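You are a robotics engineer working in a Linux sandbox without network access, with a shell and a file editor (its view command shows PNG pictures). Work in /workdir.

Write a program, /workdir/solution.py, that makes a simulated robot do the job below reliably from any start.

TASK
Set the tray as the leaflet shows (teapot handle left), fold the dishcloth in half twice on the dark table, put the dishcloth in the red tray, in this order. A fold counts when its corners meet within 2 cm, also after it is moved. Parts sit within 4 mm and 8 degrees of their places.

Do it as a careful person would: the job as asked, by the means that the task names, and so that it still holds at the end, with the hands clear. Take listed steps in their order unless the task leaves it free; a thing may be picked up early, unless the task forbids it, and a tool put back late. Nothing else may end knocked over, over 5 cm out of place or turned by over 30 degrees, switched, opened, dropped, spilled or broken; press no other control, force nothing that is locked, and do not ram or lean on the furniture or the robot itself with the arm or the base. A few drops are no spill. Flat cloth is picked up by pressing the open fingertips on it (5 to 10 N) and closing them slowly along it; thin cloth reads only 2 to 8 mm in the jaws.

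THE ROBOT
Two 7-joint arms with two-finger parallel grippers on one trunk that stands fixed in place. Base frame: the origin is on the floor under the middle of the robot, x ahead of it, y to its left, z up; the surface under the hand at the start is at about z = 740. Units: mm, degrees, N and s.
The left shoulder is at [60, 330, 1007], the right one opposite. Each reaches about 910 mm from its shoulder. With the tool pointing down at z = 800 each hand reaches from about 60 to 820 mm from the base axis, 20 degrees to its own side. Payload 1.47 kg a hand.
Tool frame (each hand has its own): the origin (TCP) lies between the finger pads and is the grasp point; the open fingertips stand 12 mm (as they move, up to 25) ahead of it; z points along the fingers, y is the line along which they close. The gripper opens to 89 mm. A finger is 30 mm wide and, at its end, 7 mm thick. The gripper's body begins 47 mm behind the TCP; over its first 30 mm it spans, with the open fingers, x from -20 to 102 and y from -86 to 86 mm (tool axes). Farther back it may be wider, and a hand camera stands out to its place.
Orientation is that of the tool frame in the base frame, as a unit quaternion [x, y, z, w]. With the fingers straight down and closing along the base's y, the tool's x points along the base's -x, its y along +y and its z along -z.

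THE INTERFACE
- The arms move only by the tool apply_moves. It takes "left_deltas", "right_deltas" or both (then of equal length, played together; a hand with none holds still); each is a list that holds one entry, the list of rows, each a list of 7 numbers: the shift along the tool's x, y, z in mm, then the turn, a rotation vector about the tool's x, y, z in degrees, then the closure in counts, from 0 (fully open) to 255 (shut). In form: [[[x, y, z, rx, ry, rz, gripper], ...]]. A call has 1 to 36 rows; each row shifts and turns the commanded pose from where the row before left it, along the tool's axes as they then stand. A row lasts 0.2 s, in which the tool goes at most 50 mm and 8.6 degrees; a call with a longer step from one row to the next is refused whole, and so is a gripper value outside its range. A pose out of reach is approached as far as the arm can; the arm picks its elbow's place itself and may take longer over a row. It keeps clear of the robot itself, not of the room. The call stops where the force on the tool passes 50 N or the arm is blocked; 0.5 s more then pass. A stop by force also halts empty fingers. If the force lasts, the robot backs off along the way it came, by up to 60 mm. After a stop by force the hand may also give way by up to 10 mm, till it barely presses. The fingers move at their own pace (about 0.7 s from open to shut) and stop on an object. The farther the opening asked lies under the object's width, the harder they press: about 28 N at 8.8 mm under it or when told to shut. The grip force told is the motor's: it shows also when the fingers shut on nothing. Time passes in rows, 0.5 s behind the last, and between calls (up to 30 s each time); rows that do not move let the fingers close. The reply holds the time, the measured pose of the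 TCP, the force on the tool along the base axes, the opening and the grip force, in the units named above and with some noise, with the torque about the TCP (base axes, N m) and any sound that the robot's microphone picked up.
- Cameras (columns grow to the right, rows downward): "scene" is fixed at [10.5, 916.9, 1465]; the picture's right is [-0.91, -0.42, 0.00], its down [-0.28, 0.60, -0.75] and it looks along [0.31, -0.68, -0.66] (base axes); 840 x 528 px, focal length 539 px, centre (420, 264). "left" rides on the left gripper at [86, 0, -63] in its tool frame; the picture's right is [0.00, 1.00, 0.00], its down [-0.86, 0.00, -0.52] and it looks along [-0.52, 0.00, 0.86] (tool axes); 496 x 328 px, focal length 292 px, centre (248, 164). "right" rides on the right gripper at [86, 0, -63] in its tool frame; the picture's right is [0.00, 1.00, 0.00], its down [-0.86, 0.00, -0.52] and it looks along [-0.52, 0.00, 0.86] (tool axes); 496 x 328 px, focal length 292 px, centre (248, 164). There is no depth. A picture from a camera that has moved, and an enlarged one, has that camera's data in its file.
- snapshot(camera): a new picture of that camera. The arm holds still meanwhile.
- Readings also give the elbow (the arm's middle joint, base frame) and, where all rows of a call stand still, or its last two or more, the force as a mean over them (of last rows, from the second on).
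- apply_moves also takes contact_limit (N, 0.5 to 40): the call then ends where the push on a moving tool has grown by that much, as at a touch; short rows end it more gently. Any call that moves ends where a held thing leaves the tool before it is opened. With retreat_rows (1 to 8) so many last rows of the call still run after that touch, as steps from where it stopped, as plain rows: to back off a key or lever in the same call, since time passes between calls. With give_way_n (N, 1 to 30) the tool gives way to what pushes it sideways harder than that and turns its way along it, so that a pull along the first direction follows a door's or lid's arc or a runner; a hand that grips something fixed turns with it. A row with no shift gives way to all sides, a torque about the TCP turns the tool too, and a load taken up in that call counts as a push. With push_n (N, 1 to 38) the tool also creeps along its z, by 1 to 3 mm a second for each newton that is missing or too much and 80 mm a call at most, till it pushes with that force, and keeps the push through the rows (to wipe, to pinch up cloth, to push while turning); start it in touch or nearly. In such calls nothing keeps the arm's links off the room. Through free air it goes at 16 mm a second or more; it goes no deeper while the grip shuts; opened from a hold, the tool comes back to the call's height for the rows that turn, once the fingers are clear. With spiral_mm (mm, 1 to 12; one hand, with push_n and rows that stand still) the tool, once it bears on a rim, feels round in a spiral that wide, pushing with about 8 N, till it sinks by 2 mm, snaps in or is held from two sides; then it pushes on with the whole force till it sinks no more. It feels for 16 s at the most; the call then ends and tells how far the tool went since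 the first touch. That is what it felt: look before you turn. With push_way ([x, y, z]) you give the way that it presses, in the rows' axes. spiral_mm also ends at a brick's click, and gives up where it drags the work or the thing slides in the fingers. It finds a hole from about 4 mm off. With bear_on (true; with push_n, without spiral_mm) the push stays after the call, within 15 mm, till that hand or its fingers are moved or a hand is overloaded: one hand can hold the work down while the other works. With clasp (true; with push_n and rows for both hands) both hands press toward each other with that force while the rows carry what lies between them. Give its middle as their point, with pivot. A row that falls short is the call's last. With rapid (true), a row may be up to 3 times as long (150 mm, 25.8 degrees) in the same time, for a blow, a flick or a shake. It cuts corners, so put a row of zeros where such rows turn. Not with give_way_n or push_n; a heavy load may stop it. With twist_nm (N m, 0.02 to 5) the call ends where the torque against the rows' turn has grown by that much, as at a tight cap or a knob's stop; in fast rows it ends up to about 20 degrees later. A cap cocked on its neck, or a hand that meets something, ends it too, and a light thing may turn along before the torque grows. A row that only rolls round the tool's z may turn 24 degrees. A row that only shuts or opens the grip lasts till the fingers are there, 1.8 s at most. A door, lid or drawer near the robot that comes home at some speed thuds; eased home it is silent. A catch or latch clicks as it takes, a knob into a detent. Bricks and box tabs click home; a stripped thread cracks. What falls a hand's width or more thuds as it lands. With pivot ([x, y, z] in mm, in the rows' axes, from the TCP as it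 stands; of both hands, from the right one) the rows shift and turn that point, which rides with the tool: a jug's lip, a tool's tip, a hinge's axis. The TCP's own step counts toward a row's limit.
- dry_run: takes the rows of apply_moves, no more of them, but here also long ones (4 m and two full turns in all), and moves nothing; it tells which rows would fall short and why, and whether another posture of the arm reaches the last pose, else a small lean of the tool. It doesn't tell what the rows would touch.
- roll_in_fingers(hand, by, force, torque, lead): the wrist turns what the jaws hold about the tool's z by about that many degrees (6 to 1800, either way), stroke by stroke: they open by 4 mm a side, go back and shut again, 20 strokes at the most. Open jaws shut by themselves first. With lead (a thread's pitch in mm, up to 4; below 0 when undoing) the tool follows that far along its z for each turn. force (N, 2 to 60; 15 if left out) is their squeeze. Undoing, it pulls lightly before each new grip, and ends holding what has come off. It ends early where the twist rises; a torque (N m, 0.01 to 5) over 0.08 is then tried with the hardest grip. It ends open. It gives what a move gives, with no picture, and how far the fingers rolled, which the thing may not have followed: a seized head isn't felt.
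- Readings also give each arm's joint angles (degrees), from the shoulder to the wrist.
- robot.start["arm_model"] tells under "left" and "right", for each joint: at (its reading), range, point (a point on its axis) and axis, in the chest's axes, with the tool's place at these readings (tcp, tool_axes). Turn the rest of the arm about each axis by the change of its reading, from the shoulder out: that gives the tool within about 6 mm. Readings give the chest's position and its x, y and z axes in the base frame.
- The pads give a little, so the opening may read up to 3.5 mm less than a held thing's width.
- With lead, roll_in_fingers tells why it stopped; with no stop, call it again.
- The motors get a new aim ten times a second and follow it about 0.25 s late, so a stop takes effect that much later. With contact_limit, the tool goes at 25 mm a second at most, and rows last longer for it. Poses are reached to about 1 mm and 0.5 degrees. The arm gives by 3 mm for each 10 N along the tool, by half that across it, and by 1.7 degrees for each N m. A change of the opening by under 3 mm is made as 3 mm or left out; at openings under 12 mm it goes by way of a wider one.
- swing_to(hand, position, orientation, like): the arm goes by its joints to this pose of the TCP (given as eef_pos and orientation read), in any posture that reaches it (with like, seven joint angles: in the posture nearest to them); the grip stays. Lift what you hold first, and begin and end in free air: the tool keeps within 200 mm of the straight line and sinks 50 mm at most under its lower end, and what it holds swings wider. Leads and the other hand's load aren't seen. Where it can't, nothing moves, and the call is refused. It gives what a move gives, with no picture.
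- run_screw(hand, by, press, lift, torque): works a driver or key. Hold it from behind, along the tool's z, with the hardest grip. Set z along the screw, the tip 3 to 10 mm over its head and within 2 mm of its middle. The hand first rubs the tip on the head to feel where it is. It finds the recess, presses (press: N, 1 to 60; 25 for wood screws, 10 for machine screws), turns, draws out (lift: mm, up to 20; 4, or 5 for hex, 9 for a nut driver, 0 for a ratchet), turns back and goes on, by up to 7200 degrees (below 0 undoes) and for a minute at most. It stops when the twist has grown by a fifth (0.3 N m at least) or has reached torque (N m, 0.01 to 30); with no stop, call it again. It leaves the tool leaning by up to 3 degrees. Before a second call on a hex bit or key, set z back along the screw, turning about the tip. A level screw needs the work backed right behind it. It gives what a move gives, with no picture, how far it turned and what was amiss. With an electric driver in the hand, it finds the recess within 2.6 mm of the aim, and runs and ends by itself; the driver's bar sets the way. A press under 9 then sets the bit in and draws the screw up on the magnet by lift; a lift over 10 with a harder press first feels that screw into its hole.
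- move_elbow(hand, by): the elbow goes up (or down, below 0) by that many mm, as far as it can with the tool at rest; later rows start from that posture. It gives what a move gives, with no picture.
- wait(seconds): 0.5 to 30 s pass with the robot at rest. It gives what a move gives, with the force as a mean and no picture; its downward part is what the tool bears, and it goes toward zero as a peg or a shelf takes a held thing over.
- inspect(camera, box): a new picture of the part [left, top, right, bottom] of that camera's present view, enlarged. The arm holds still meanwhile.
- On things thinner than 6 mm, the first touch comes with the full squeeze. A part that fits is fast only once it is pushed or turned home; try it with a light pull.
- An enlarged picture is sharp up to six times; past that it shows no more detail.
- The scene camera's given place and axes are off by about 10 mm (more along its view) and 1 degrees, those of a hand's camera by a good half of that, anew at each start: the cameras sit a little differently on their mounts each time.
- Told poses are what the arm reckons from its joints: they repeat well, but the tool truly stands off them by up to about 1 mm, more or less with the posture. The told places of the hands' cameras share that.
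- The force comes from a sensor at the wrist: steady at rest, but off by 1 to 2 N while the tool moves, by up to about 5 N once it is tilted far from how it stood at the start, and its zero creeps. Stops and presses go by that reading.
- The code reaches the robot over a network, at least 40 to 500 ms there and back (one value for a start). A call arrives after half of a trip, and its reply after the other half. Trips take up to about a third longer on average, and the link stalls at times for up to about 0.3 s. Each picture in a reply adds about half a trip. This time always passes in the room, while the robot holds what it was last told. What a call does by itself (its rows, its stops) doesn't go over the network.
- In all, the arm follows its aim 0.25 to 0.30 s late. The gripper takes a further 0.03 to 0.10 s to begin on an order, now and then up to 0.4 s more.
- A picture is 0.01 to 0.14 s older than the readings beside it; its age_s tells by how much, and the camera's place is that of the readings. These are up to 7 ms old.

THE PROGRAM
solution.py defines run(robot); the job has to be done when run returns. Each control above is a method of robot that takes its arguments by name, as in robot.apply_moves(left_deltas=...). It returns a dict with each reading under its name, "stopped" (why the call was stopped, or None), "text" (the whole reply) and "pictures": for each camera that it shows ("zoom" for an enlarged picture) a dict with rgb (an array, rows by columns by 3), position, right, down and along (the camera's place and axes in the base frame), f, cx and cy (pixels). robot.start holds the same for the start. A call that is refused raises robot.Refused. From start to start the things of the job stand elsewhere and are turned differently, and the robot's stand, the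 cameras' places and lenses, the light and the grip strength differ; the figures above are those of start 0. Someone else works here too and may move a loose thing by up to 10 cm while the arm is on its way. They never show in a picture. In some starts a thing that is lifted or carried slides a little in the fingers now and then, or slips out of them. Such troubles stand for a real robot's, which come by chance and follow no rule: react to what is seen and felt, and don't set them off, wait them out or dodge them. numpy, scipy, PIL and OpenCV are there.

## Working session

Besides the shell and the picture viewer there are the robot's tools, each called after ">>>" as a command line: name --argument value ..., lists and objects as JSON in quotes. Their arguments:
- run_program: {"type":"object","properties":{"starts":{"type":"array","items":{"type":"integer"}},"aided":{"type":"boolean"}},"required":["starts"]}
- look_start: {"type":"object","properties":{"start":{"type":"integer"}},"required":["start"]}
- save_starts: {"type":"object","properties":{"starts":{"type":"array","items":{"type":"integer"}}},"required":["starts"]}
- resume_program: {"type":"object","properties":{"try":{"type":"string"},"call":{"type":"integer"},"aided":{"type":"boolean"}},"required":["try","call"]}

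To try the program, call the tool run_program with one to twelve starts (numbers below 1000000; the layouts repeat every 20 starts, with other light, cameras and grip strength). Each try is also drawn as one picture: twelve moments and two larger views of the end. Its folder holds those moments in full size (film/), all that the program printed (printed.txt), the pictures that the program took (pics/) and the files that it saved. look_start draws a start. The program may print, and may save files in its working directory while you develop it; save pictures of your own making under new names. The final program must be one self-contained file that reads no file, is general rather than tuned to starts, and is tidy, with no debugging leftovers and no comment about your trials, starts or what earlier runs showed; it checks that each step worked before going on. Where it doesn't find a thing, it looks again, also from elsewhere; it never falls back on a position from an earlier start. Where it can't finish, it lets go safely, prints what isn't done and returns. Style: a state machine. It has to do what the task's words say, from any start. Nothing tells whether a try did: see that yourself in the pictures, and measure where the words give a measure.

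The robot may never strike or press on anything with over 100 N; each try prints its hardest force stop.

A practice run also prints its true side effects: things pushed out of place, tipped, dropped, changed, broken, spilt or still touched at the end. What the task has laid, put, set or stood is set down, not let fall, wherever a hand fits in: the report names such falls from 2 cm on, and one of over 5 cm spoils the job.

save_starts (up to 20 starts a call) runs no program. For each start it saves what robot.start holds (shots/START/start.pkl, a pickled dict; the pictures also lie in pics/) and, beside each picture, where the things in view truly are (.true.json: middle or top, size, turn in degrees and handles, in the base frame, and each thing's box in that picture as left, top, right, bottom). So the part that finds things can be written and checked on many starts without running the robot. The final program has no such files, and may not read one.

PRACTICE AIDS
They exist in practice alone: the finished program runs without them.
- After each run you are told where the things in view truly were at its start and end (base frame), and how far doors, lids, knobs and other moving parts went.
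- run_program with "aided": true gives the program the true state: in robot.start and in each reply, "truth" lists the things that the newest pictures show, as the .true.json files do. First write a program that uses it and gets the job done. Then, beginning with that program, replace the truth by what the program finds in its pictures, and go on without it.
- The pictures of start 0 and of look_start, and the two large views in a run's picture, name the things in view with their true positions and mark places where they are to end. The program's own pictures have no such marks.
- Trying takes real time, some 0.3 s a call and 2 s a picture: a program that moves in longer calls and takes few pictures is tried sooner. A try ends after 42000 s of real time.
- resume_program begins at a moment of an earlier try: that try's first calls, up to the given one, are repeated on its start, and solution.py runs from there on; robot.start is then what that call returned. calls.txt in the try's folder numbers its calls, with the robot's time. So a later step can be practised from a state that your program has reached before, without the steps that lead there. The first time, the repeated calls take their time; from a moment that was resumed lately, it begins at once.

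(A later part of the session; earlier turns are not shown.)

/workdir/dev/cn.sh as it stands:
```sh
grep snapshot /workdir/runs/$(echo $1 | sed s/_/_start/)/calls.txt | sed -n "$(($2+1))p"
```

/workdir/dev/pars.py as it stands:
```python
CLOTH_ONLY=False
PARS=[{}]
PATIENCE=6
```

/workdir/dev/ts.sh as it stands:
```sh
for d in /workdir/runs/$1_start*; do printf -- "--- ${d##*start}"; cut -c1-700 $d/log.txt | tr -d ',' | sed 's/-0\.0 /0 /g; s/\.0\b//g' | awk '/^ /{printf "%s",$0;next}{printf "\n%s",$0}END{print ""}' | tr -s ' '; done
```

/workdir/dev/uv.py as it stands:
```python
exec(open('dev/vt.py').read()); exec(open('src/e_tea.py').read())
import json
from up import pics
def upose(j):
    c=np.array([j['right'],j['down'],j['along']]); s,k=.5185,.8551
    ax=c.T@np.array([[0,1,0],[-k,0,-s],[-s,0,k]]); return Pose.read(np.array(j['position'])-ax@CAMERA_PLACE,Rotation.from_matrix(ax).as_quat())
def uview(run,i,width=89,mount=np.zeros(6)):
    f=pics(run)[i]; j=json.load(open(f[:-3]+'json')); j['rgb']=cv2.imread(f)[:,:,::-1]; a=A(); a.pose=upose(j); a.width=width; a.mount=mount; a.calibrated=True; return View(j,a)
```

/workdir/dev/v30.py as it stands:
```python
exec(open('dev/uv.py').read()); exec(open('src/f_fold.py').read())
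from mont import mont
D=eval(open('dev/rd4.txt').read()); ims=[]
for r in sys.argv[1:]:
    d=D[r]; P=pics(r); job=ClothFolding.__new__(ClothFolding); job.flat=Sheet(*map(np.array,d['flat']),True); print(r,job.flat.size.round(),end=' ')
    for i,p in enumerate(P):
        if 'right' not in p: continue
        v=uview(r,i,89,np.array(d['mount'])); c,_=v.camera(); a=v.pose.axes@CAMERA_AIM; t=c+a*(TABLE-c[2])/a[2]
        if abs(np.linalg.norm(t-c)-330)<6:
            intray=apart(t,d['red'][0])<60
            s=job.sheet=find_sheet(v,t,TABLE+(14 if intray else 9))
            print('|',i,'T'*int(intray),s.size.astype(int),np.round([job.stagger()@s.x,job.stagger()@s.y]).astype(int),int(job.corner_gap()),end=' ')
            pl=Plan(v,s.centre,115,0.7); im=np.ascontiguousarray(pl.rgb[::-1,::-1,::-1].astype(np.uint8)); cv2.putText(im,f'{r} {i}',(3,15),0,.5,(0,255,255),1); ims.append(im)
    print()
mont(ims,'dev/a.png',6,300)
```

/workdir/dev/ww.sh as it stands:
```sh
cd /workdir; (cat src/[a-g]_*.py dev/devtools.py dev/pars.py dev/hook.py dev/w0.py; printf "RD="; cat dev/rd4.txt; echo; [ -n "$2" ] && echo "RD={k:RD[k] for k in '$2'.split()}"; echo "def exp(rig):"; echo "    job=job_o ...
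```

View /workdir/dev/a.png

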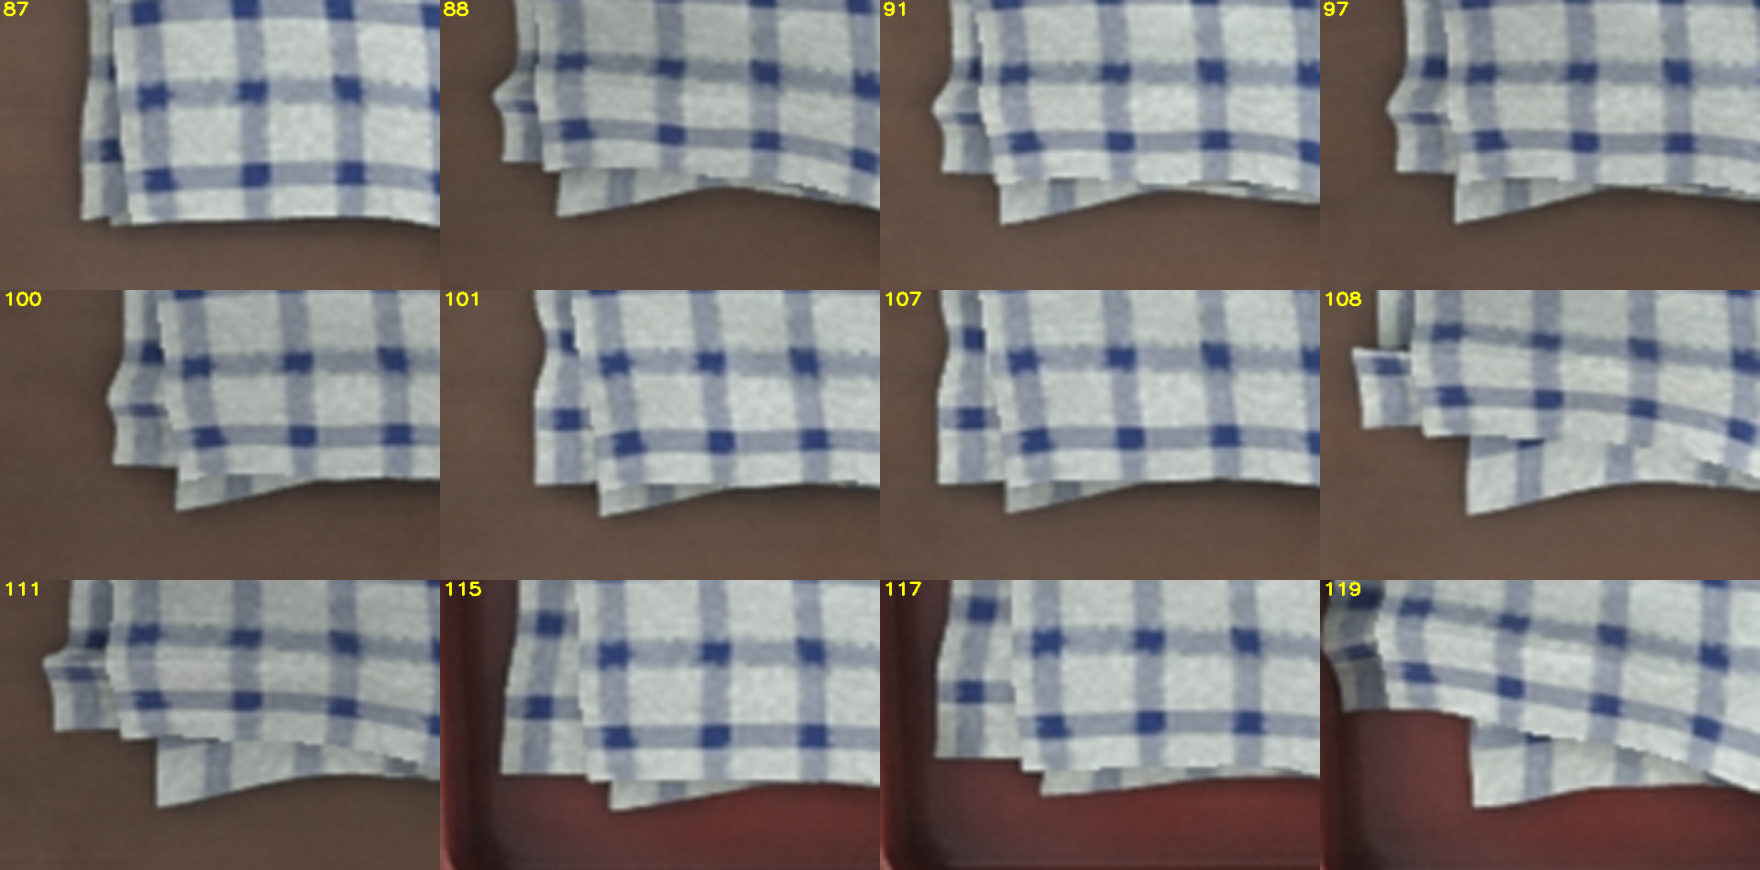

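```bash
cd /workdir && cat dev/mk4.py; sed -n 318,332p runs/184_start1325/calls.txt | cut -c1-260; cat dev/w0.py | head -60; cat dev/hook.py | head -70
```

```text
# register unaided runs for resuming in the cloth stage
exec(open('dev/uv.py').read())
import os
D=eval(open('dev/rd4.txt').read()) if os.path.exists('dev/rd4.txt') else {}
for r in sys.argv[1:]:
    P=pics(r); I=[i for i,p in enumerate(P) if 'right' in p]; a=A(); a.mount=np.zeros(6); a.calibrated=False
    def V(k):
        v=uview(r,I[k]); v.arm=a; return v
    def aim(v):
        p,_=v.camera(); d=v.pose.axes@CAMERA_AIM; return p+d*(TABLE-p[2])/d[2]
    near=find_sheet(V(0),aim(V(0))).centre; calibrate_on_cloth(a,[V(1),V(2),V(3)],near); calibrate_on_cloth(a,[V(k) for k in(1,2,3,4)],near)
    red=find_red_tray(V(5),aim(V(5))); s=next(s for s in (find_sheet(V(k),aim(V(k))) for k in (6,7,8,9)) if s and s.whole)
    j=json.load(open(P[I[0]][:-3]+'json'))
    D[r]=dict(times=[float(l.split()[1]) for l in open(f"runs/{r.replace('_','_start')}/calls.txt") if 'snapshot' in l][-30:],f=j['f'],mount=a.mount.tolist(),red=(red.centre.tolist(),red.turn),flat=(s.edge[::2].round(1).tolist(),s.squares.round(1).tolist()))
    print(r,a.mount.round(1),red,s.size.round())
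open('dev/rd4.txt','w').write(repr(D))
318 626.9 s apply_moves
319 628.4 s apply_moves
320 633.5 s apply_moves
321 637.4 s apply_moves
322 637.7 s snapshot
323 641.7 s apply_moves
324 641.9 s snapshot
325 646.3 s apply_moves
326 646.5 s snapshot
327 648.8 s apply_moves
328 651.4 s apply_moves
329 655.0 s apply_moves
330 656.6 s apply_moves
331 658.7 s apply_moves
332 661.2 s apply_moves
def job_of(rig):
    f=rig.right.look().f; ds=[d for d in RD.values() if abs(d['f']-f)<.06]; d=min(ds,key=lambda d:abs(np.array(d['times'])+1-rig.reply['time_s']).min())
    t=Table(); t.red_tray=RedTray(np.array(d['red'][0]),d['red'][1]); t.tray=Tray(t.red_tray.centre+[85,625,0]); job=ClothFolding(rig,t,None)
    rig.right.mount=np.array(d['mount']); rig.right.calibrated=True; job.flat,job.sheet=[Sheet(*map(np.array,d['flat']),True) for _ in 'ab']; job.folds=2
    job.sheet.centre=at(corners(rig)[1]['centre'],749); return job
def go(state,until=None):
    job=state.__self__; n=0
    while state and state.__name__!=until and n<3:
        try: state=state()
        except Trouble as e: state=e.remedy or job.recover; n+=1
def see(job,tag,h=14):
    s=job.measure(job.sheet.centre,330,h); rep(job.rig,tag); log(' st',*job.stagger()[:2].round(),'gap',int(job.corner_gap())); shot(LAST['right'],s.centre,125,tag)
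def slide(job,by,F,back=30):
    s,R=job.sheet,job.right; h=Hold(job.top_corner()+s.x*38-s.y*back,s.turn+90); H=Hands(job.rig,{R:h})
    job.travel(R,h.pose(50,30),30); H.move(lambda a,h:[h.pose(18,30)],pace=5,contact_limit=6,hold=2); H.press(F,12); z=R.pose.p[2]-h.pose(0,30).p[2]
    H.move(lambda a,h:[a.pose.shifted(s.y*by)],pace=3,hold=1,push_n=F,bear_on=True); H.rise(60); log('z',z); see(job,'sl%d'%F)
def draw(job,by,F=6,up=10,back=25,w=44):
    s,R=job.sheet,job.right; h=Hold(job.top_corner()+s.x*38-s.y*back,s.turn+90); H=Hands(job.rig,{R:h})
    job.travel(R,h.pose(50,w),w); H.move(lambda a,h:[h.pose(18,w)],pace=5,contact_limit=6,hold=2); H.press(F,10)
    H.rub([*np.linspace(w,14,5)[1:],0],F); low=R.pose; log('w',R.width); rep(job.rig,' p')
    R.move(low.shifted(Z*up),low.shifted(Z*up+s.y*by),low.shifted(Z*2+s.y*by),pace=4,hold=1); rep(job.rig,' m')
    H.press(4,5); H.rub(np.linspace(14,w,5),4); H.rise(60); see(job,'dr')
def run(robot):
    import traceback
    rig=Rig(robot); rig.truth=[]; rig.reply=robot.wait(seconds=.5)
    for a in (rig.left,rig.right): a.asked=a.width if a.width>12 else 0
    try: exp(rig)
    except Exception: log(traceback.format_exc()[-350:])
    finally: dump()
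def lag(c): return ((c[0]+c[1]-c[2]-c[3])/2)[1]
def bite(job,depth,dx=0,far=-20):
    s,R,rig=job.measure(job.sheet.centre,330,9),job.right,job.rig
    b=Beak(R,at(s.ends(s.centre+s.x*dx,s.y)[0],TABLE),s.turn); job.travel(R,b.step(-14,80,34).pose,34)
    c0,_=corners(rig); b.take(depth); c1,_=corners(rig); w=R.width; R.look('took')
    R.must(b.step(10,58),pace=12,hold=1); R.look('up'); R.must(b.step(-5,42,lean=30),pace=12,hold=1); w2=R.width; b.set_down(far,7)
    c2=rep(rig,'B%d'%depth); log(' w',w,w2,'slid',*(c1-c0)[[3,1,0,2],1].round(),'lag',lag(c0),lag(c1),lag(c2))
def take2(b,depth,lean,g,start):
    st=lambda *a:b.step(*a,lean=lean); A=b.arm; W=max(34,g+14)
    A.must(st(-14,6,W),pace=15,hold=2); A.move(st(-14,-6,W),pace=1,contact_limit=3)
    level=A.pose.p[2]-st(-14,0,W).pose.p[2]+0.8
    A.move(st(-14,level,W),st(start,level,g),st(depth,level,0),pace=3,hold=3)
def bite2(job,depth,lean,g,start=3,dx=0,far=-20):
    s,R,rig=job.measure(job.sheet.centre,330,9),job.right,job.rig; shot(LAST['right'],s.centre,125,'')
    b=Beak(R,at(s.ends(s.centre+s.x*dx,s.y)[0],TABLE),s.turn); job.travel(R,b.step(-14,80,34,lean).pose,34)
    c0,_=corners(rig); take2(b,depth,lean,g,start); c1,_=corners(rig); w=R.width; F=R.reading('force'); R.look('took')
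    R.must(b.step(10,58),pace=12,hold=1); R.look('up'); R.must(b.step(-5,42,lean=30),pace=12,hold=1); w2=R.width; b.set_down(far,7)
    c2=rep(rig,'B%d/%d'%(depth,lean)); log(' w',w,w2,'F',int(F[2]),'slid',*(c1-c0)[[3,1,0,2],1].round(),'lag',lag(c0),lag(c1),lag(c2))
def watch(job):
    R,rig,red=job.right,job.rig,job.table.red_tray; R.asked=0
    b0=Beak(R,at((0,0),TABLE),R.pose.yaw-180); b0=b0._replace(spot=at(R.pose.p-b0.step(20,0).pose.p,TABLE)); b=Beak(R,red.centre,red.turn)
    def n(t): c=rep(rig,t); log(' w',R.width,'lag',lag(c)); R.look(t)
    n('took'); R.must(b0.step(20,20),pace=12,hold=2); n('up20'); R.must(b0.step(10,58),pace=12,hold=1); n('up58')
    for a in ((190,58),(95,62),(20,56),(-45,42,0,30)): R.must(b.step(*a),pace=12,hold=1); n('at%d'%a[0])
    b.set_down(-60,12); n('down')
KINDS={'clay teapot':TEAPOT,'tea strainer':STRAINER,'teapot lid':TEAPOT_LID,'green tea caddy':CADDY,'caddy lid':CADDY_LID,'tasting cup':CUP}
G={}
def tfoot(t):
    f=at(t['centre'],t['foot_top_z'][0]); return f+turned([12.8,26.7,0],t['yaw']) if t['name']=='clay teapot' else f
def terr(rig,part):
    T=[t for t in rig.truth or [] if KINDS.get(t['name']) is part.kind]
    if not T: return None
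    t=min(T,key=lambda t:apart(tfoot(t),part.foot)); return np.round(part.foot-tfoot(t),1).tolist()+([round(wrap(part.turn-t['yaw']+90))] if part.kind is TEAPOT else [])+[t.get('tilt')]
def corners(rig):
    rig.reply=rig.robot.wait(seconds=.5)
    t=[t for t in rig.reply['truth'] if t['name']=='dishcloth'] or [t for t in rig.truth if t['name']=='dishcloth']
    return np.array(t[0]['own_corners'])[[1,0,2,3]],t[0]
def rep(rig,tag):
    c,t=corners(rig); d=np.linalg.norm(c[:,None]-c,axis=2); d2=np.linalg.norm((c[:,None]-c)[...,:2],axis=2)
    mv='' if 'NL' not in G or np.linalg.norm(c[1]-G['NL'])>60 else '(%d %d)'%tuple((c[1]-G['NL'])[:2]); G['NL']=c[1]
    log(tag+mv,'|'.join(' '.join(str(int(round(v))) for v in q) for q in c[[0,2,3]]-c[1]),*(('max',int(d.max()),int(d2.max())) if tag[0]!=' ' else ())); return c
ZS=[]
def shot(view,c,half,label):
    p=Plan(view,c,half,half/120); im=np.ascontiguousarray((p.rgb*(.4+.6*p.seen[...,None]))[::-1,::-1,::-1][:240,:240]).astype(np.uint8)
    cv2.putText(im,label,(3,18),0,.6,(0,255,255),2); ZS.append(im); cv2.imwrite('z.png',np.hstack(ZS))
LAST={}
_look2=Arm.look
def look2(self,label=''):
    import inspect as I
    LAST[self.name]=v=_look2(self,label or I.stack()[1].function); return v
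Arm.look=look2
_fc=corner_slide
CS=[]
def corner_slide(view,near,x,y):
    c=_fc(view,near,x,y); CS.append(c); return c
_cs=cloth_share
def cloth_share(view,*a):
    c=_cs(view,*a); log(' w',view.arm.width,view.arm.rig.right.width,'sh',int(100*c)); return c
_gb=EdgeGrip.give_back
def gb(self):
    log(' BAD',self.rig.left.width,self.rig.right.width); self.rig.left.look('bad'); self.rig.right.look('bad'); _gb(self)
EdgeGrip.give_back=gb
NOTE=rep
RV=[]
def REVIEW(part,fits,ring):
    RV.append((min(f.support for f in fits),apart(np.mean([f.foot for f in fits],0),ring),apart(fits[0].foot,fits[-1].foot)))
_mv2=Rig.move; PUTS=[]
def move2(self,paths,*a,**k):
    s=_mv2(self,paths,*a,**k)
    if k.get('contact_limit')==5: PUTS.append(round(self.left.pose.p[2]-paths[self.left][0].p[2]-16))
    if G.get('state')=='smooth':
        G['n']+=1
        pass
    return s
Rig.move=move2
def after(job,n):
    table=job.table; rig=job.rig if hasattr(job,'rig') else job.arm.rig; L,R=rig.left,rig.right
    if n=='grip': G['f0']=job.held.foot
    if n=='carry':
        e=terr(rig,job.held.now())
        if e and (np.linalg.norm(e[:3])>2.8 or e[-1]>2) or (G['f0']!=job.held.foot).any(): log('slide',job.part.kind.name,len(META),job.held.foot-G['f0'],'err',e)
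    if n=='check':
        e=terr(rig,replace(job.part,foot=at(min((table.tray.ring(k) for k in range(6)),key=lambda r:apart(r,job.part.foot)),job.part.foot[2]),turn=90))
        if e and (np.linalg.norm(e[:3])>2.8 or e[-1]>1): log('off',job.part.kind.name,e)
    if n=='take_stack': log(' bw',R.width)
    if n=='lay_in_tray': rep(rig,' laid')
    if n=='review': log('TEA',int(rig.reply['time_s']))
    if n=='check_double': c,_=corners(rig); G['NL']=c[1]; log('e1',(c[:2]-c[2:]).astype(int)[:,:2].ravel().tolist(),job.sheet.size.round())
    
    if n=='turn_over' and CS:
        k=np.array([[99]*3 if c is None else c for c in CS]); CS.clear(); log(' cr',*k[1::4,1].round(),'/',*k[3::4,1].round(),*(['lost',*np.nonzero(k[::2,1]==99)[0]] if (k[::2,1]==99).any() else [])); rep(rig,' down')
    if n in('check_stack','check_in_tray'):
        c=rep(rig,n[-5:].upper()); s=job.sheet; log(' sz',*s.size.round(),'st',*job.stagger()[:2].round(),'gap',int(job.corner_gap())); shot(LAST['right'],s.centre,125,n[-5:])
def hook(cls,n):
    import functools,traceback
```

```bash
cd /workdir && R=$(ls -d runs/183_* runs/184_* | sed 's/runs\///; s/_start/_/'); python3 dev/mk4.py $R > /tmp/mk4.txt 2>&1; tail -3 /tmp/mk4.txt | cut -c1-200; python3 dev/v30.py $R | tr -s ' '
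```

```text
184_1322 [ 4.   0.9 -2.7  0.3 -0.2 -0.2] RedTray(centre=array([ 499.87628545, -498.82279772,  740.        ]), turn=0) [354. 281.]
184_1325 [ 1.4 -0.7 -3.3 -0.1  0.4  0.3] RedTray(centre=array([ 499.16260515, -498.87661524,  740.        ]), turn=0) [355. 282.]
184_1328 [-9.   1.9  5.   0.2 -0.  -0.2] RedTray(centre=array([ 446.3738016 , -349.83911466,  740.        ]), turn=0) [342. 270.]
183_243 [355. 283.] 
183_244 [357. 283.] | 82 [176 141] [-10 13] 17 | 85 [174 142] [-7 14] 16 | 86 [175 141] [-8 14] 17 | 90 T [174 141] [-5 14] 16 | 92 T [175 141] [-8 13] 16 
183_245 [355. 282.] | 86 [180 143] [-1 16] 17 | 90 T [175 142] [ 1 17] 18 | 92 T [174 144] [ 0 20] 20 
183_246 [355. 282.] | 83 [175 140] [-5 12] 13 | 87 T [172 140] [-5 13] 14 | 89 T [173 139] [-3 13] 14 
183_248 [355. 283.] 
183_249 [356. 282.] | 80 [177 141] [-1 15] 16 | 83 [175 140] [-2 15] 16 | 84 [174 140] [-3 12] 14 | 88 T [173 140] [-2 13] 14 | 90 T [173 139] [ 0 13] 14 
183_250 [356. 283.] | 83 [177 142] [-7 13] 15 | 87 T [171 141] [-6 13] 15 | 89 T [173 143] [-5 13] 15 
183_251 [354. 282.] | 80 [183 144] [-17 7] 19 | 83 [184 144] [-17 8] 19 | 84 [178 143] [-10 10] 14 | 88 T [181 144] [-10 13] 17 | 90 T [178 143] [-10 12] 17 
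183_255 [357. 285.] | 93 [176 142] [-6 14] 16 | 97 T [174 143] [-5 15] 17 | 99 T [174 142] [-2 15] 16 
183_256 [355. 283.] 
183_257 [343. 271.] 
183_262 [354. 282.] | 76 [177 143] [ 1 17] 18 | 77 [181 145] [-27 8] 29 | 80 [177 141] [-6 14] 16 | 84 T [178 134] [-9 8] 16 | 86 T [177 135] [-11 6] 13 
184_1300 [355. 282.] | 78 [176 140] [-6 16] 18 | 79 [178 139] [-4 10] 12 | 83 T [172 138] [-5 11] 13 | 85 T [172 139] [-6 11] 14 
184_1301 [343. 273.] 
184_1307 [179. 44.] | 68 [174 278] [-96 99] 508 | 81 [175 138] [-87 98] 229 
184_1312 [356. 283.] | 96 [176 143] [-9 15] 18 | 99 [174 142] [-6 15] 17 | 100 [174 142] [-7 14] 17 | 103 [173 143] [-6 14] 16 | 104 [174 142] [-3 15] 16 | 108 T [171 143] [-3 16] 17 | 110 T [175 141] [ 3 17] 18 
184_1313 [355. 282.] | 85 [175 141] [-7 14] 16 | 89 T [174 140] [-6 15] 17 | 91 T [172 139] [-6 13] 15 
184_1314 [342. 271.] | 99 [175 140] [-3 13] 14 | 103 T [172 139] [-5 14] 15 | 105 T [172 141] [-6 15] 17 
184_1317 [342. 271.] | 170 [175 279] [-14 14] 283 | 179 [176 143] [-9 13] 17 | 182 [175 142] [-16 10] 19 | 183 [175 142] [-16 9] 19 | 186 [175 142] [-16 10] 19 | 187 [174 141] [-15 9] 18 | 191 T [175 140] [-13 12] 18 | 193 T [174 140] [-13 10] 17 
184_1318 [343. 273.] | 68 [175 279] [-12 15] 283 
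184_1319 [355. 282.] 
184_1322 [354. 281.] | 95 [176 147] [-5 20] 21 | 96 [174 153] [-34 -2] 34 | 99 [172 151] [-35 1] 35 | 102 [172 150] [ 2 21] 22 | 103 [174 147] [-9 7] 12 | 107 T [174 143] [-1 18] 18 | 109 T [172 142] [-8 14] 16 
184_1325 [355. 282.] | 87 [177 146] [ 1 18] 19 | 88 [175 149] [-38 -5] 39 | 91 [171 150] [-14 1] 15 | 94 [172 152] [-39 3] 39 | 97 [171 153] [-13 5] 20 | 100 [171 152] [ 6 21] 22 | 101 [173 152] [ 0 21] 21 | 104 [174 154] [-1 21] 22 | 107 [175 154] [-1 22] 22 | 108 [171 158] [-42 17] 45 | 111 [174 160] [-17 22] 34 | 115 T [176 163] [ 0 28] 40 | 117 T [175 163] [ 2 28] 40 | 119 T [190 160] [-17 15] 35 
184_1328 [342. 271.] | 85 [178 145] [-4 17] 18 | 86 [181 147] [-4 14] 22 | 89 [182 145] [-4 12] 23 | 93 T [175 141] [-4 14] 15 | 95 T [174 146] [-4 10] 19 
```

```bash
cd /workdir && for a in "183_262 76" "184_1300 78" "184_1322 95" "184_1325 87" "184_1328 85" "183_245 86" "184_1312 96"; do echo $a $(sh dev/cn.sh $a); done; sed -n 1,172p src/d_cloth.py; sed -n 70,120p dev/hook.py
```

```text
183_262 76 264 548.2 s snapshot
184_1300 78 269 462.3 s snapshot
184_1322 95 320 602.3 s snapshot
184_1325 87 279 524.8 s snapshot
184_1328 85 278 608.5 s snapshot
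183_245 86 277 578.6 s snapshot
184_1312 96 305 553.8 s snapshot


# ---------------------------------------------------------------- seeing the cloth

def blueness(plan):
    rgb = plan.blur(plan.rgb, 0.8) + 8
    return np.log(rgb[..., 2] / rgb[..., 0])


def blue_squares(plan):
    """The dark squares of the check pattern: the largest group of blue spots at the pattern's pitch."""
    blue = blueness(plan)
    spots = plan.blur(blue, 2.5) - plan.blur(blue, 7)
    inside = cv2.erode(plan.seen.astype(np.uint8), plan.disc(8), borderValue=0) > 0
    cells = plan.peaks(np.where(inside & (plan.blur(blue, 2.5) > 0.2), spots, 0), 0.12, 9)
    if len(cells) < 6:
        return np.zeros((0, 3))
    gaps = np.linalg.norm(cells[:, None] - cells, axis=2) * plan.scale
    linked = (abs(gaps - 30) < 6).astype(int)
    linked *= ((linked @ linked * (abs(gaps - 42) < 7)) >= 2).any(1)
    groups = connected_components(linked * linked.T, directed=False)[1]
    cells = cells[groups == np.bincount(groups).argmax()]
    i, j = cells.T
    steps = [(spots[i + a, j + b] - spots[i - a, j - b])
             / (4 * spots[i, j] - 2 * spots[i + a, j + b] - 2 * spots[i - a, j - b]) for a, b in ((1, 0), (0, 1))]
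    return plan.place(cells + np.clip(np.transpose(steps), -0.5, 0.5))


class Sheet:
    """The cloth's outline, with the rectangle round it: x and y are that rectangle's axes."""

    def __init__(self, edge, squares, whole):
        self.edge, self.squares, self.whole = edge, squares, whole
        centre, _, angle = cv2.minAreaRect(edge[:, :2].astype(np.float32))
        self.centre, self.turn = at(centre, edge[0, 2]), (angle + 45) % 90 - 45
        self.x, self.y = way(self.turn), way(self.turn + 90)
        self.size = np.array([np.ptp(edge @ self.x), np.ptp(edge @ self.y)])

    def ends(self, point, axis):
        """Where the line through the point along the axis leaves the cloth, behind and ahead."""
        along, aside = (self.edge - point) @ axis, (self.edge - point) @ np.cross(Z, axis)
        along = along[abs(aside) < abs(aside).min() + 10]
        middle = (along.min() + along.max()) / 2
        return point + axis * np.median(along[along <= middle]), point + axis * np.median(along[along >= middle])

    def middle(self, point, axis):
        return np.mean(self.ends(point, axis), axis=0)

    def corner(self, sx, sy):
        """The outline's corner on the side of these signs of x and y."""
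        return self.edge[(self.edge @ (sx * self.x + sy * self.y)).argmax()]

    def last_square(self, sx, sy):
        """Where the top ply's last row of squares meets its last column, on the side of these signs."""
        axes = np.array([sx * self.x, sy * self.y])
        spots = (self.squares - self.centre) @ axes.T
        last = spots[spots.sum(1).argmax()]
        return self.centre + spots[np.linalg.norm(spots - last, axis=1) < 50].max(0) @ axes

    def trimmed_edge(self):
        """The outline without what merely touches the cloth: each side ends where a good part of it ends."""
        pattern = Sheet(self.squares, self.squares, True)
        axes = np.array([pattern.x, pattern.y])
        reaches = [[(self.ends(square, axis) - pattern.centre) @ axis for axis in axes] for square in self.squares]
        behind, ahead = np.percentile(np.abs(reaches), 25, axis=0).T + 3
        return pattern.centre + np.clip((self.edge - pattern.centre) @ axes.T, -behind, ahead) @ axes

    def measures(self, size, under, over):
        return bool(np.all((self.size > size - under) & (self.size < size + over)))


def find_sheet(view, near, z=TABLE + 1.5):
    """The cloth as this view shows it, or None."""
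    plan = Plan(view, at(near, z), 330)
    squares = blue_squares(plan)
    if len(squares) < 6:
        return None
    checked = np.zeros(plan.seen.shape, np.uint8)
    cv2.fillConvexPoly(checked, cv2.convexHull(plan.cell(squares)[:, ::-1].astype(np.int32)), 1)
    blue, light = blueness(plan), plan.rgb.mean(2)
    white, bright = np.percentile(blue[checked > 0], 15), np.median(light[checked > 0])
    around = cv2.dilate(checked, plan.disc(70)) & plan.seen
    ground = np.median(blue[(around > 0) & (blue < white - 0.15)])
    mask = around & (blue > white - min((white - ground) / 2, 0.35)) & (light > 0.3 * bright)
    mask = cv2.morphologyEx(mask, cv2.MORPH_OPEN, plan.disc(3))
    labels = cv2.connectedComponents(mask, connectivity=4)[1]
    mask = (labels == np.bincount(labels[(checked & mask) > 0]).argmax()).astype(np.uint8)
    contour = max(cv2.findContours(mask, cv2.RETR_EXTERNAL, cv2.CHAIN_APPROX_NONE)[0], key=len)[:, 0, ::-1]
    hidden = cv2.dilate(1 - around, plan.disc(3))

    def sheet_with(edge):
        return Sheet(edge, squares, hidden[tuple(np.clip(plan.cell(edge), 0, len(hidden) - 1).T)].mean() < 0.02)

    sheet = sheet_with(plan.place(contour))
    return sheet if sheet.whole else sheet_with(sheet.trimmed_edge())


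def calibrate_on_cloth(arm, views, near):
    """Fits the camera's mount to the pattern's squares. Till there is a first fit, the outline helps to match them."""
    sightings, marks = [], None
    for view in filter(None, views):
        sheet = find_sheet(view, near)
        if sheet:
            places = sheet.squares if arm.calibrated else sheet.squares - sheet.centre
            marks = places if marks is None else marks
            gaps = cdist(places, marks)
            good = gaps.min(1) < 11
            sightings.append((view, gaps.argmin(1)[good], view.project(sheet.squares[good]), sheet.centre[2]))
    if len(sightings) > 1:
        calibrate(arm, sightings)


def corner_slide(view, near, x, y):
    """How far the cloth's corner that points along x + y has slid from near; None where it doesn't show."""
    plan = Plan(view, near, 60, 0.5)
    offsets = plan.place(np.indices(plan.seen.shape).transpose(1, 2, 0)) - near
    along_x, along_y = offsets @ x, offsets @ y
    tone = plan.blur(shade(plan.rgb, 2 * BLUE - 1.5 * RED), 0.6)
    cloth, table = plan.seen & (along_x < -15) & (along_y < -12), plan.seen & (abs(along_x - 25) < 10)
    if min(cloth.sum(), table.sum()) < 200 or np.median(tone[cloth]) < np.median(tone[table]) + 0.3:
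        return None
    mask = plan.seen & (tone > (np.median(tone[cloth]) + np.median(tone[table])) / 2)
    labels = cv2.connectedComponents(cv2.morphologyEx(mask.astype(np.uint8), cv2.MORPH_OPEN, plan.disc(1)))[1]
    mask = labels == np.bincount(labels[cloth], labels[cloth] > 0).argmax()
    offset = offsets[mask][(along_x + along_y)[mask].argmax()]
    return offset if np.linalg.norm(offset) < 35 else None


def cloth_share(view, spot, sample):
    """How much of the table round the spot has the colour that the cloth has round the sample."""
    here, there = (Plan(view, p, 30) for p in (spot, sample))
    white = np.percentile(blueness(there)[there.seen], 25)
    return float(np.mean(blueness(here)[here.seen] > white - 0.18))


class RedTray(NamedTuple):
    centre: np.ndarray
    turn: float

    HALF, HEIGHT = np.array([120.0, 100.0]), 30.0

    def hull(self):
        rim = turned(rectangle(self.HALF - 4)[0][::3], self.turn) + self.centre
        return np.array([(x, y, 5, TABLE + self.HEIGHT) for x, y, _ in rim])

    def holds(self, points):
        return bool(np.all(abs(turned(points - self.centre, -self.turn)[:, :2]) < self.HALF))


def find_red_tray(view, near):
    """The red tray as this view shows it, or None."""
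    slopes = Slopes(Plan(view, at(near, TABLE + RedTray.HEIGHT), 400, 2.5), RED - GREEN)
    score, centre, turn = slopes.best(*rectangle(RedTray.HALF), range(-90, 90, 2))
    return RedTray(at(centre, TABLE), turn) if score > 0.5 else None


# ---------------------------------------------------------------- handling the cloth

class Hold(NamedTuple):
    """Where and how a hand holds the cloth; p is the spot under the fingertips."""
    p: np.ndarray
    yaw: float
    pitch: float = 0.0

    def moved(self, by):
        return self._replace(p=self.p + by)

    def pose(self, height, width=0.0, shift=0.0, roll=0.0):
        """The pose with the lowest edge of the fingertips this high over the table."""
        point = at(self.p + shift, TABLE + height + 15 * abs(np.sin(np.radians(self.pitch))))
        return tips_at(point, width, self.yaw, self.pitch, roll)

    import functools,traceback
    f=getattr(cls,n)
    @functools.wraps(f)
    def g(job):
        G['state']=n; G['n']=0; rig=job.rig if hasattr(job,'rig') else job.arm.rig
        if n=='survey' and CLOTH_ONLY:
            t=job.table; hl=t.hulls; t.hulls=lambda *a,**k:np.vstack([hl(*a,**k),[[t.tray.centre[0]-150,t.tray.centre[1]-60,130,815]]]); rig.left.go_to_rest(); job.todo=[]; return job.then
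        try: r=f(job)
        except Trouble as e:
            log('TROUBLE',n,str(e)[:90],int(rig.reply['time_s']),'pic',len(META),rig.left.width,rig.right.width,(job.part and terr(rig,job.part)) if cls is TraySetting else job.sheet and job.sheet.size)
            if cls is ClothFolding and job.sheet:
                shot(LAST['right'],job.sheet.centre,200,n)
                if n in('check_stack','check_in_tray'): after(job,n)
            raise
        except Exception: log(traceback.format_exc()[-700:]); raise
        try: after(job,n)
        except Exception: log('HOOK',traceback.format_exc()[-400:])
        return r
    setattr(cls,n,g)
import inspect as _I
for cls in (TraySetting,ClothFolding):
    for n,f in list(vars(cls).items()):
        if _I.isfunction(f) and len(_I.signature(f).parameters)==1 and ('return self.' in _I.getsource(f) or n in ('park','roll_back')) and n not in('is_neat','seat','stagger','top_is_short'): hook(cls,n)
_run=run
def run(robot):
    par=PARS[int(robot.start['pictures']['scene']['position'][0]*10)%len(PARS)]; globals().update(par)
    if len(PARS)>1: log('PAR',*par.values())
    try: _run(robot)
    except Exception: pass
    finally: dump()
_bgb=Beak.give_back
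def bgb(self):
    log(' THIN',self.arm.width); _bgb(self)
Beak.give_back=bgb
```

```bash
cd /workdir && sh dev/ww.sh "see(job,'s',9); draw(job,10)" "183_262 184_1300 184_1322 184_1325 184_1328 183_245 184_1312"
```

```text
(no output)
```

>>> resume_program --try "184_start1325" --call 279 --aided true

```text
start 1325: the program ran to its end; ended at 562 s after 19 calls; force stops 0; side effects: none; picture: runs/185_start1325/film.png
truly, at the start (base frame, mm): clay teapot middle [386.0, 216.0, 772.0], turned -7.0 degrees; tea strainer middle [338.0, 55.0, 758.0], turned 78.0 degrees; teapot lid middle [352.0, -30.0, 756.0], turned 93.0 degrees; green tea caddy middle [577.0, -61.0, 775.0], turned 97.0 degrees; caddy lid middle [438.0, 27.0, 750.0], turned 71.0 degrees; tasting cup middle [504.0, 313.0, 765.0], turned 44.0 degrees; tasting cup middle [345.0, 348.0, 765.0], turned 137.0 degrees; tasting cup middle [607.0, 304.0, 765.0], turned -170.0 degrees; tasting cup middle [635.0, 379.0, 765.0], turned -80.0 degrees; dishcloth middle [478.0, -239.0, 741.0], its own corners [[303.0, -96.0, 741.0], [302.0, -369.0, 741.0], [645.0, -376.0, 741.0], [646.0, -103.0, 742.0]], 100% lying open; dark table top [630.0, -100.0, 740.0], turned -90.0 degrees; towel basket top [500.0, -500.0, 745.0], turned -90.0 degrees; bamboo tea tray middle [585.0, 125.0, 748.0], turned -90.0 degrees
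truly, at the end (base frame, mm): clay teapot middle [632.0, 171.0, 780.0], turned 179.0 degrees; tea strainer middle [620.0, 145.0, 796.0], turned 98.0 degrees; teapot lid middle [621.0, 145.0, 823.0], turned 122.0 degrees; green tea caddy middle [625.0, 37.0, 783.0], turned 98.0 degrees; caddy lid middle [626.0, 37.0, 814.0], turned 71.0 degrees; tasting cup middle [533.0, 93.0, 773.0], turned -52.0 degrees; tasting cup middle [533.0, 222.0, 773.0], turned -133.0 degrees; tasting cup middle [533.0, 30.0, 773.0], turned 109.0 degrees; tasting cup middle [533.0, 157.0, 773.0], turned -130.0 degrees; dishcloth middle [393.0, -79.0, 745.0], its own corners [[314.0, -15.0, 742.0], [334.0, 2.0, 742.0], [320.0, -15.0, 751.0], [325.0, -19.0, 741.0]], 28% lying open; dark table top [630.0, -100.0, 740.0], turned -90.0 degrees; towel basket top [500.0, -500.0, 745.0], turned -90.0 degrees; bamboo tea tray middle [585.0, 125.0, 748.0], turned -90.0 degrees
```

>>> resume_program --try "184_start1322" --call 320 --aided true

```text
start 1322: the program ran to its end; ended at 643 s after 19 calls; force stops 0; side effects: none; picture: runs/186_start1322/film.png
truly, at the start (base frame, mm): clay teapot middle [375.0, 211.0, 772.0], turned -2.0 degrees; tea strainer middle [344.0, 62.0, 758.0], turned 84.0 degrees; teapot lid middle [353.0, -33.0, 756.0], turned 116.0 degrees; green tea caddy middle [441.0, 55.0, 775.0], turned 96.0 degrees; caddy lid middle [507.0, -53.0, 750.0], turned 87.0 degrees; tasting cup middle [590.0, 319.0, 765.0], turned 133.0 degrees; tasting cup middle [591.0, 432.0, 765.0], turned -9.0 degrees; tasting cup middle [502.0, 367.0, 765.0], turned 27.0 degrees; tasting cup middle [339.0, 375.0, 765.0], turned -117.0 degrees; dishcloth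 middle [491.0, -248.0, 741.0], its own corners [[317.0, -104.0, 741.0], [314.0, -377.0, 741.0], [657.0, -386.0, 741.0], [660.0, -112.0, 742.0]], 100% lying open; dark table top [630.0, -100.0, 740.0], turned -90.0 degrees; towel basket top [500.0, -500.0, 745.0], turned -90.0 degrees; bamboo tea tray middle [585.0, 125.0, 748.0], turned -90.0 degrees; red tray middle [500.0, -500.0, 755.0], turned -90.0 degrees; tea tray leaflet middle [826.0, 163.0, 873.0], turned -94.0 degrees
truly, at the end (base frame, mm): clay teapot middle [632.0, 172.0, 780.0], turned 180.0 degrees; teapot lid middle [621.0, 144.0, 823.0], turned -179.0 degrees; green tea caddy middle [626.0, 38.0, 783.0], turned 96.0 degrees; caddy lid middle [627.0, 38.0, 814.0], turned 138.0 degrees; tasting cup middle [534.0, 29.0, 773.0], turned 102.0 degrees; tasting cup middle [533.0, 158.0, 773.0], turned -69.0 degrees; tasting cup middle [533.0, 93.0, 773.0], turned -73.0 degrees; tasting cup middle [532.0, 221.0, 773.0], turned -37.0 degrees; dishcloth middle [405.0, -93.0, 745.0], its own corners [[322.0, -34.0, 743.0], [337.0, -15.0, 743.0], [334.0, -32.0, 746.0], [331.0, -35.0, 741.0]], 30% lying open; dark table top [630.0, -100.0, 740.0], turned -90.0 degrees; towel basket top [500.0, -500.0, 745.0], turned -90.0 degrees; bamboo tea tray middle [585.0, 125.0, 748.0], turned -90.0 degrees
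```

>>> resume_program --try "183_start262" --call 264 --aided true

```text
start 262: the program ran to its end; ended at 590 s after 19 calls; force stops 0; side effects: none; picture: runs/187_start262/film.png
truly, at the start (base frame, mm): clay teapot middle [375.0, 211.0, 772.0], turned -2.0 degrees; tea strainer middle [344.0, 62.0, 758.0], turned 84.0 degrees; teapot lid middle [353.0, -33.0, 756.0], turned 116.0 degrees; green tea caddy middle [441.0, 55.0, 775.0], turned 96.0 degrees; caddy lid middle [507.0, -53.0, 750.0], turned 87.0 degrees; tasting cup middle [590.0, 319.0, 765.0], turned 133.0 degrees; tasting cup middle [591.0, 432.0, 765.0], turned -9.0 degrees; tasting cup middle [502.0, 367.0, 765.0], turned 27.0 degrees; tasting cup middle [339.0, 375.0, 765.0], turned -117.0 degrees; dishcloth middle [491.0, -248.0, 741.0], its own corners [[317.0, -104.0, 741.0], [314.0, -377.0, 741.0], [657.0, -386.0, 741.0], [660.0, -112.0, 742.0]], 100% lying open; dark table top [630.0, -100.0, 740.0], turned -90.0 degrees; towel basket top [500.0, -500.0, 745.0], turned -90.0 degrees; bamboo tea tray middle [585.0, 125.0, 748.0], turned -90.0 degrees; tea tray leaflet middle [826.0, 163.0, 873.0], turned -94.0 degrees; red tray middle [500.0, -500.0, 755.0], turned -90.0 degrees
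truly, at the end (base frame, mm): clay teapot middle [632.0, 171.0, 780.0], turned 179.0 degrees; tea strainer middle [620.0, 145.0, 796.0], turned 105.0 degrees; teapot lid middle [620.0, 145.0, 823.0], turned -174.0 degrees; green tea caddy middle [626.0, 37.0, 783.0], turned 77.0 degrees; caddy lid middle [626.0, 37.0, 814.0], turned 138.0 degrees; tasting cup middle [533.0, 29.0, 773.0], turned 102.0 degrees; tasting cup middle [532.0, 157.0, 773.0], turned -70.0 degrees; tasting cup middle [533.0, 94.0, 773.0], turned -73.0 degrees; tasting cup middle [533.0, 220.0, 773.0], turned -37.0 degrees; dishcloth middle [395.0, -65.0, 745.0], its own corners [[330.0, 16.0, 743.0], [328.0, -2.0, 746.0], [340.0, -1.0, 748.0], [340.0, 9.0, 741.0]], 29% lying open; dark table top [630.0, -100.0, 740.0], turned -90.0 degrees; bamboo tea tray middle [585.0, 125.0, 748.0], turned -90.0 degrees
```

```bash
cd /workdir && for r in 185 186 187; do sh dev/ts.sh $r; done; cat > dev/zz.py <<'E'
import sys,glob,cv2,numpy as np
ims=[cv2.imread(p) for r in sys.argv[2:] for p in sorted(glob.glob(f'runs/{r}_*/z.png'))]
n=int(sys.argv[1]); rows=[np.hstack(ims[i:i+n]) for i in range(0,len(ims),n)]
W=max(r.shape[1] for r in rows); cv2.imwrite('dev/a.png',np.vstack([np.pad(r,((0,0),(0,W-r.shape[1]),(0,0))) for r in rows]))
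E
python3 dev/zz.py 3 185 186 187
```

```text
--- 1325
s 4 7 8|2 -8 8|11 -3 -1 max 15 15 st 0 18 gap 18
w 4.4 p(2 6) 16 12 5|39 -8 17|10 -4 -2 m(-7 5) 23 15 7|44 -3 18|11 -5 -2
dr(0 0) 20 17 0|6 0 9|11 -4 -1 max 26 26 st 0 4 gap 7
--- 1322
s 3 8 6|9 -9 3|11 -2 -2 max 18 18 st -5 19 gap 20
w 6.5 p(10 -1) 16 9 0|19 -8 1|9 -2 -2 m(-8 1) 25 18 -1|27 1 1|9 -2 -2
dr(-2 -1) 15 19 0|12 2 3|9 -1 -2 max 24 24 st 4 18 gap 19
--- 262
s -3 -11 2|-2 -20 9|10 -7 -2 max 22 20 st 3 17 gap 18
w 4 p(1 -2) 6 -14 2|20 -21 2|10 -6 -2 m(0 11) 6 -18 3|23 -21 3|10 -6 -1
dr(-12 5) -2 -18 3|10 -17 5|10 -7 -2 max 20 19 st -25 11 gap 27
```

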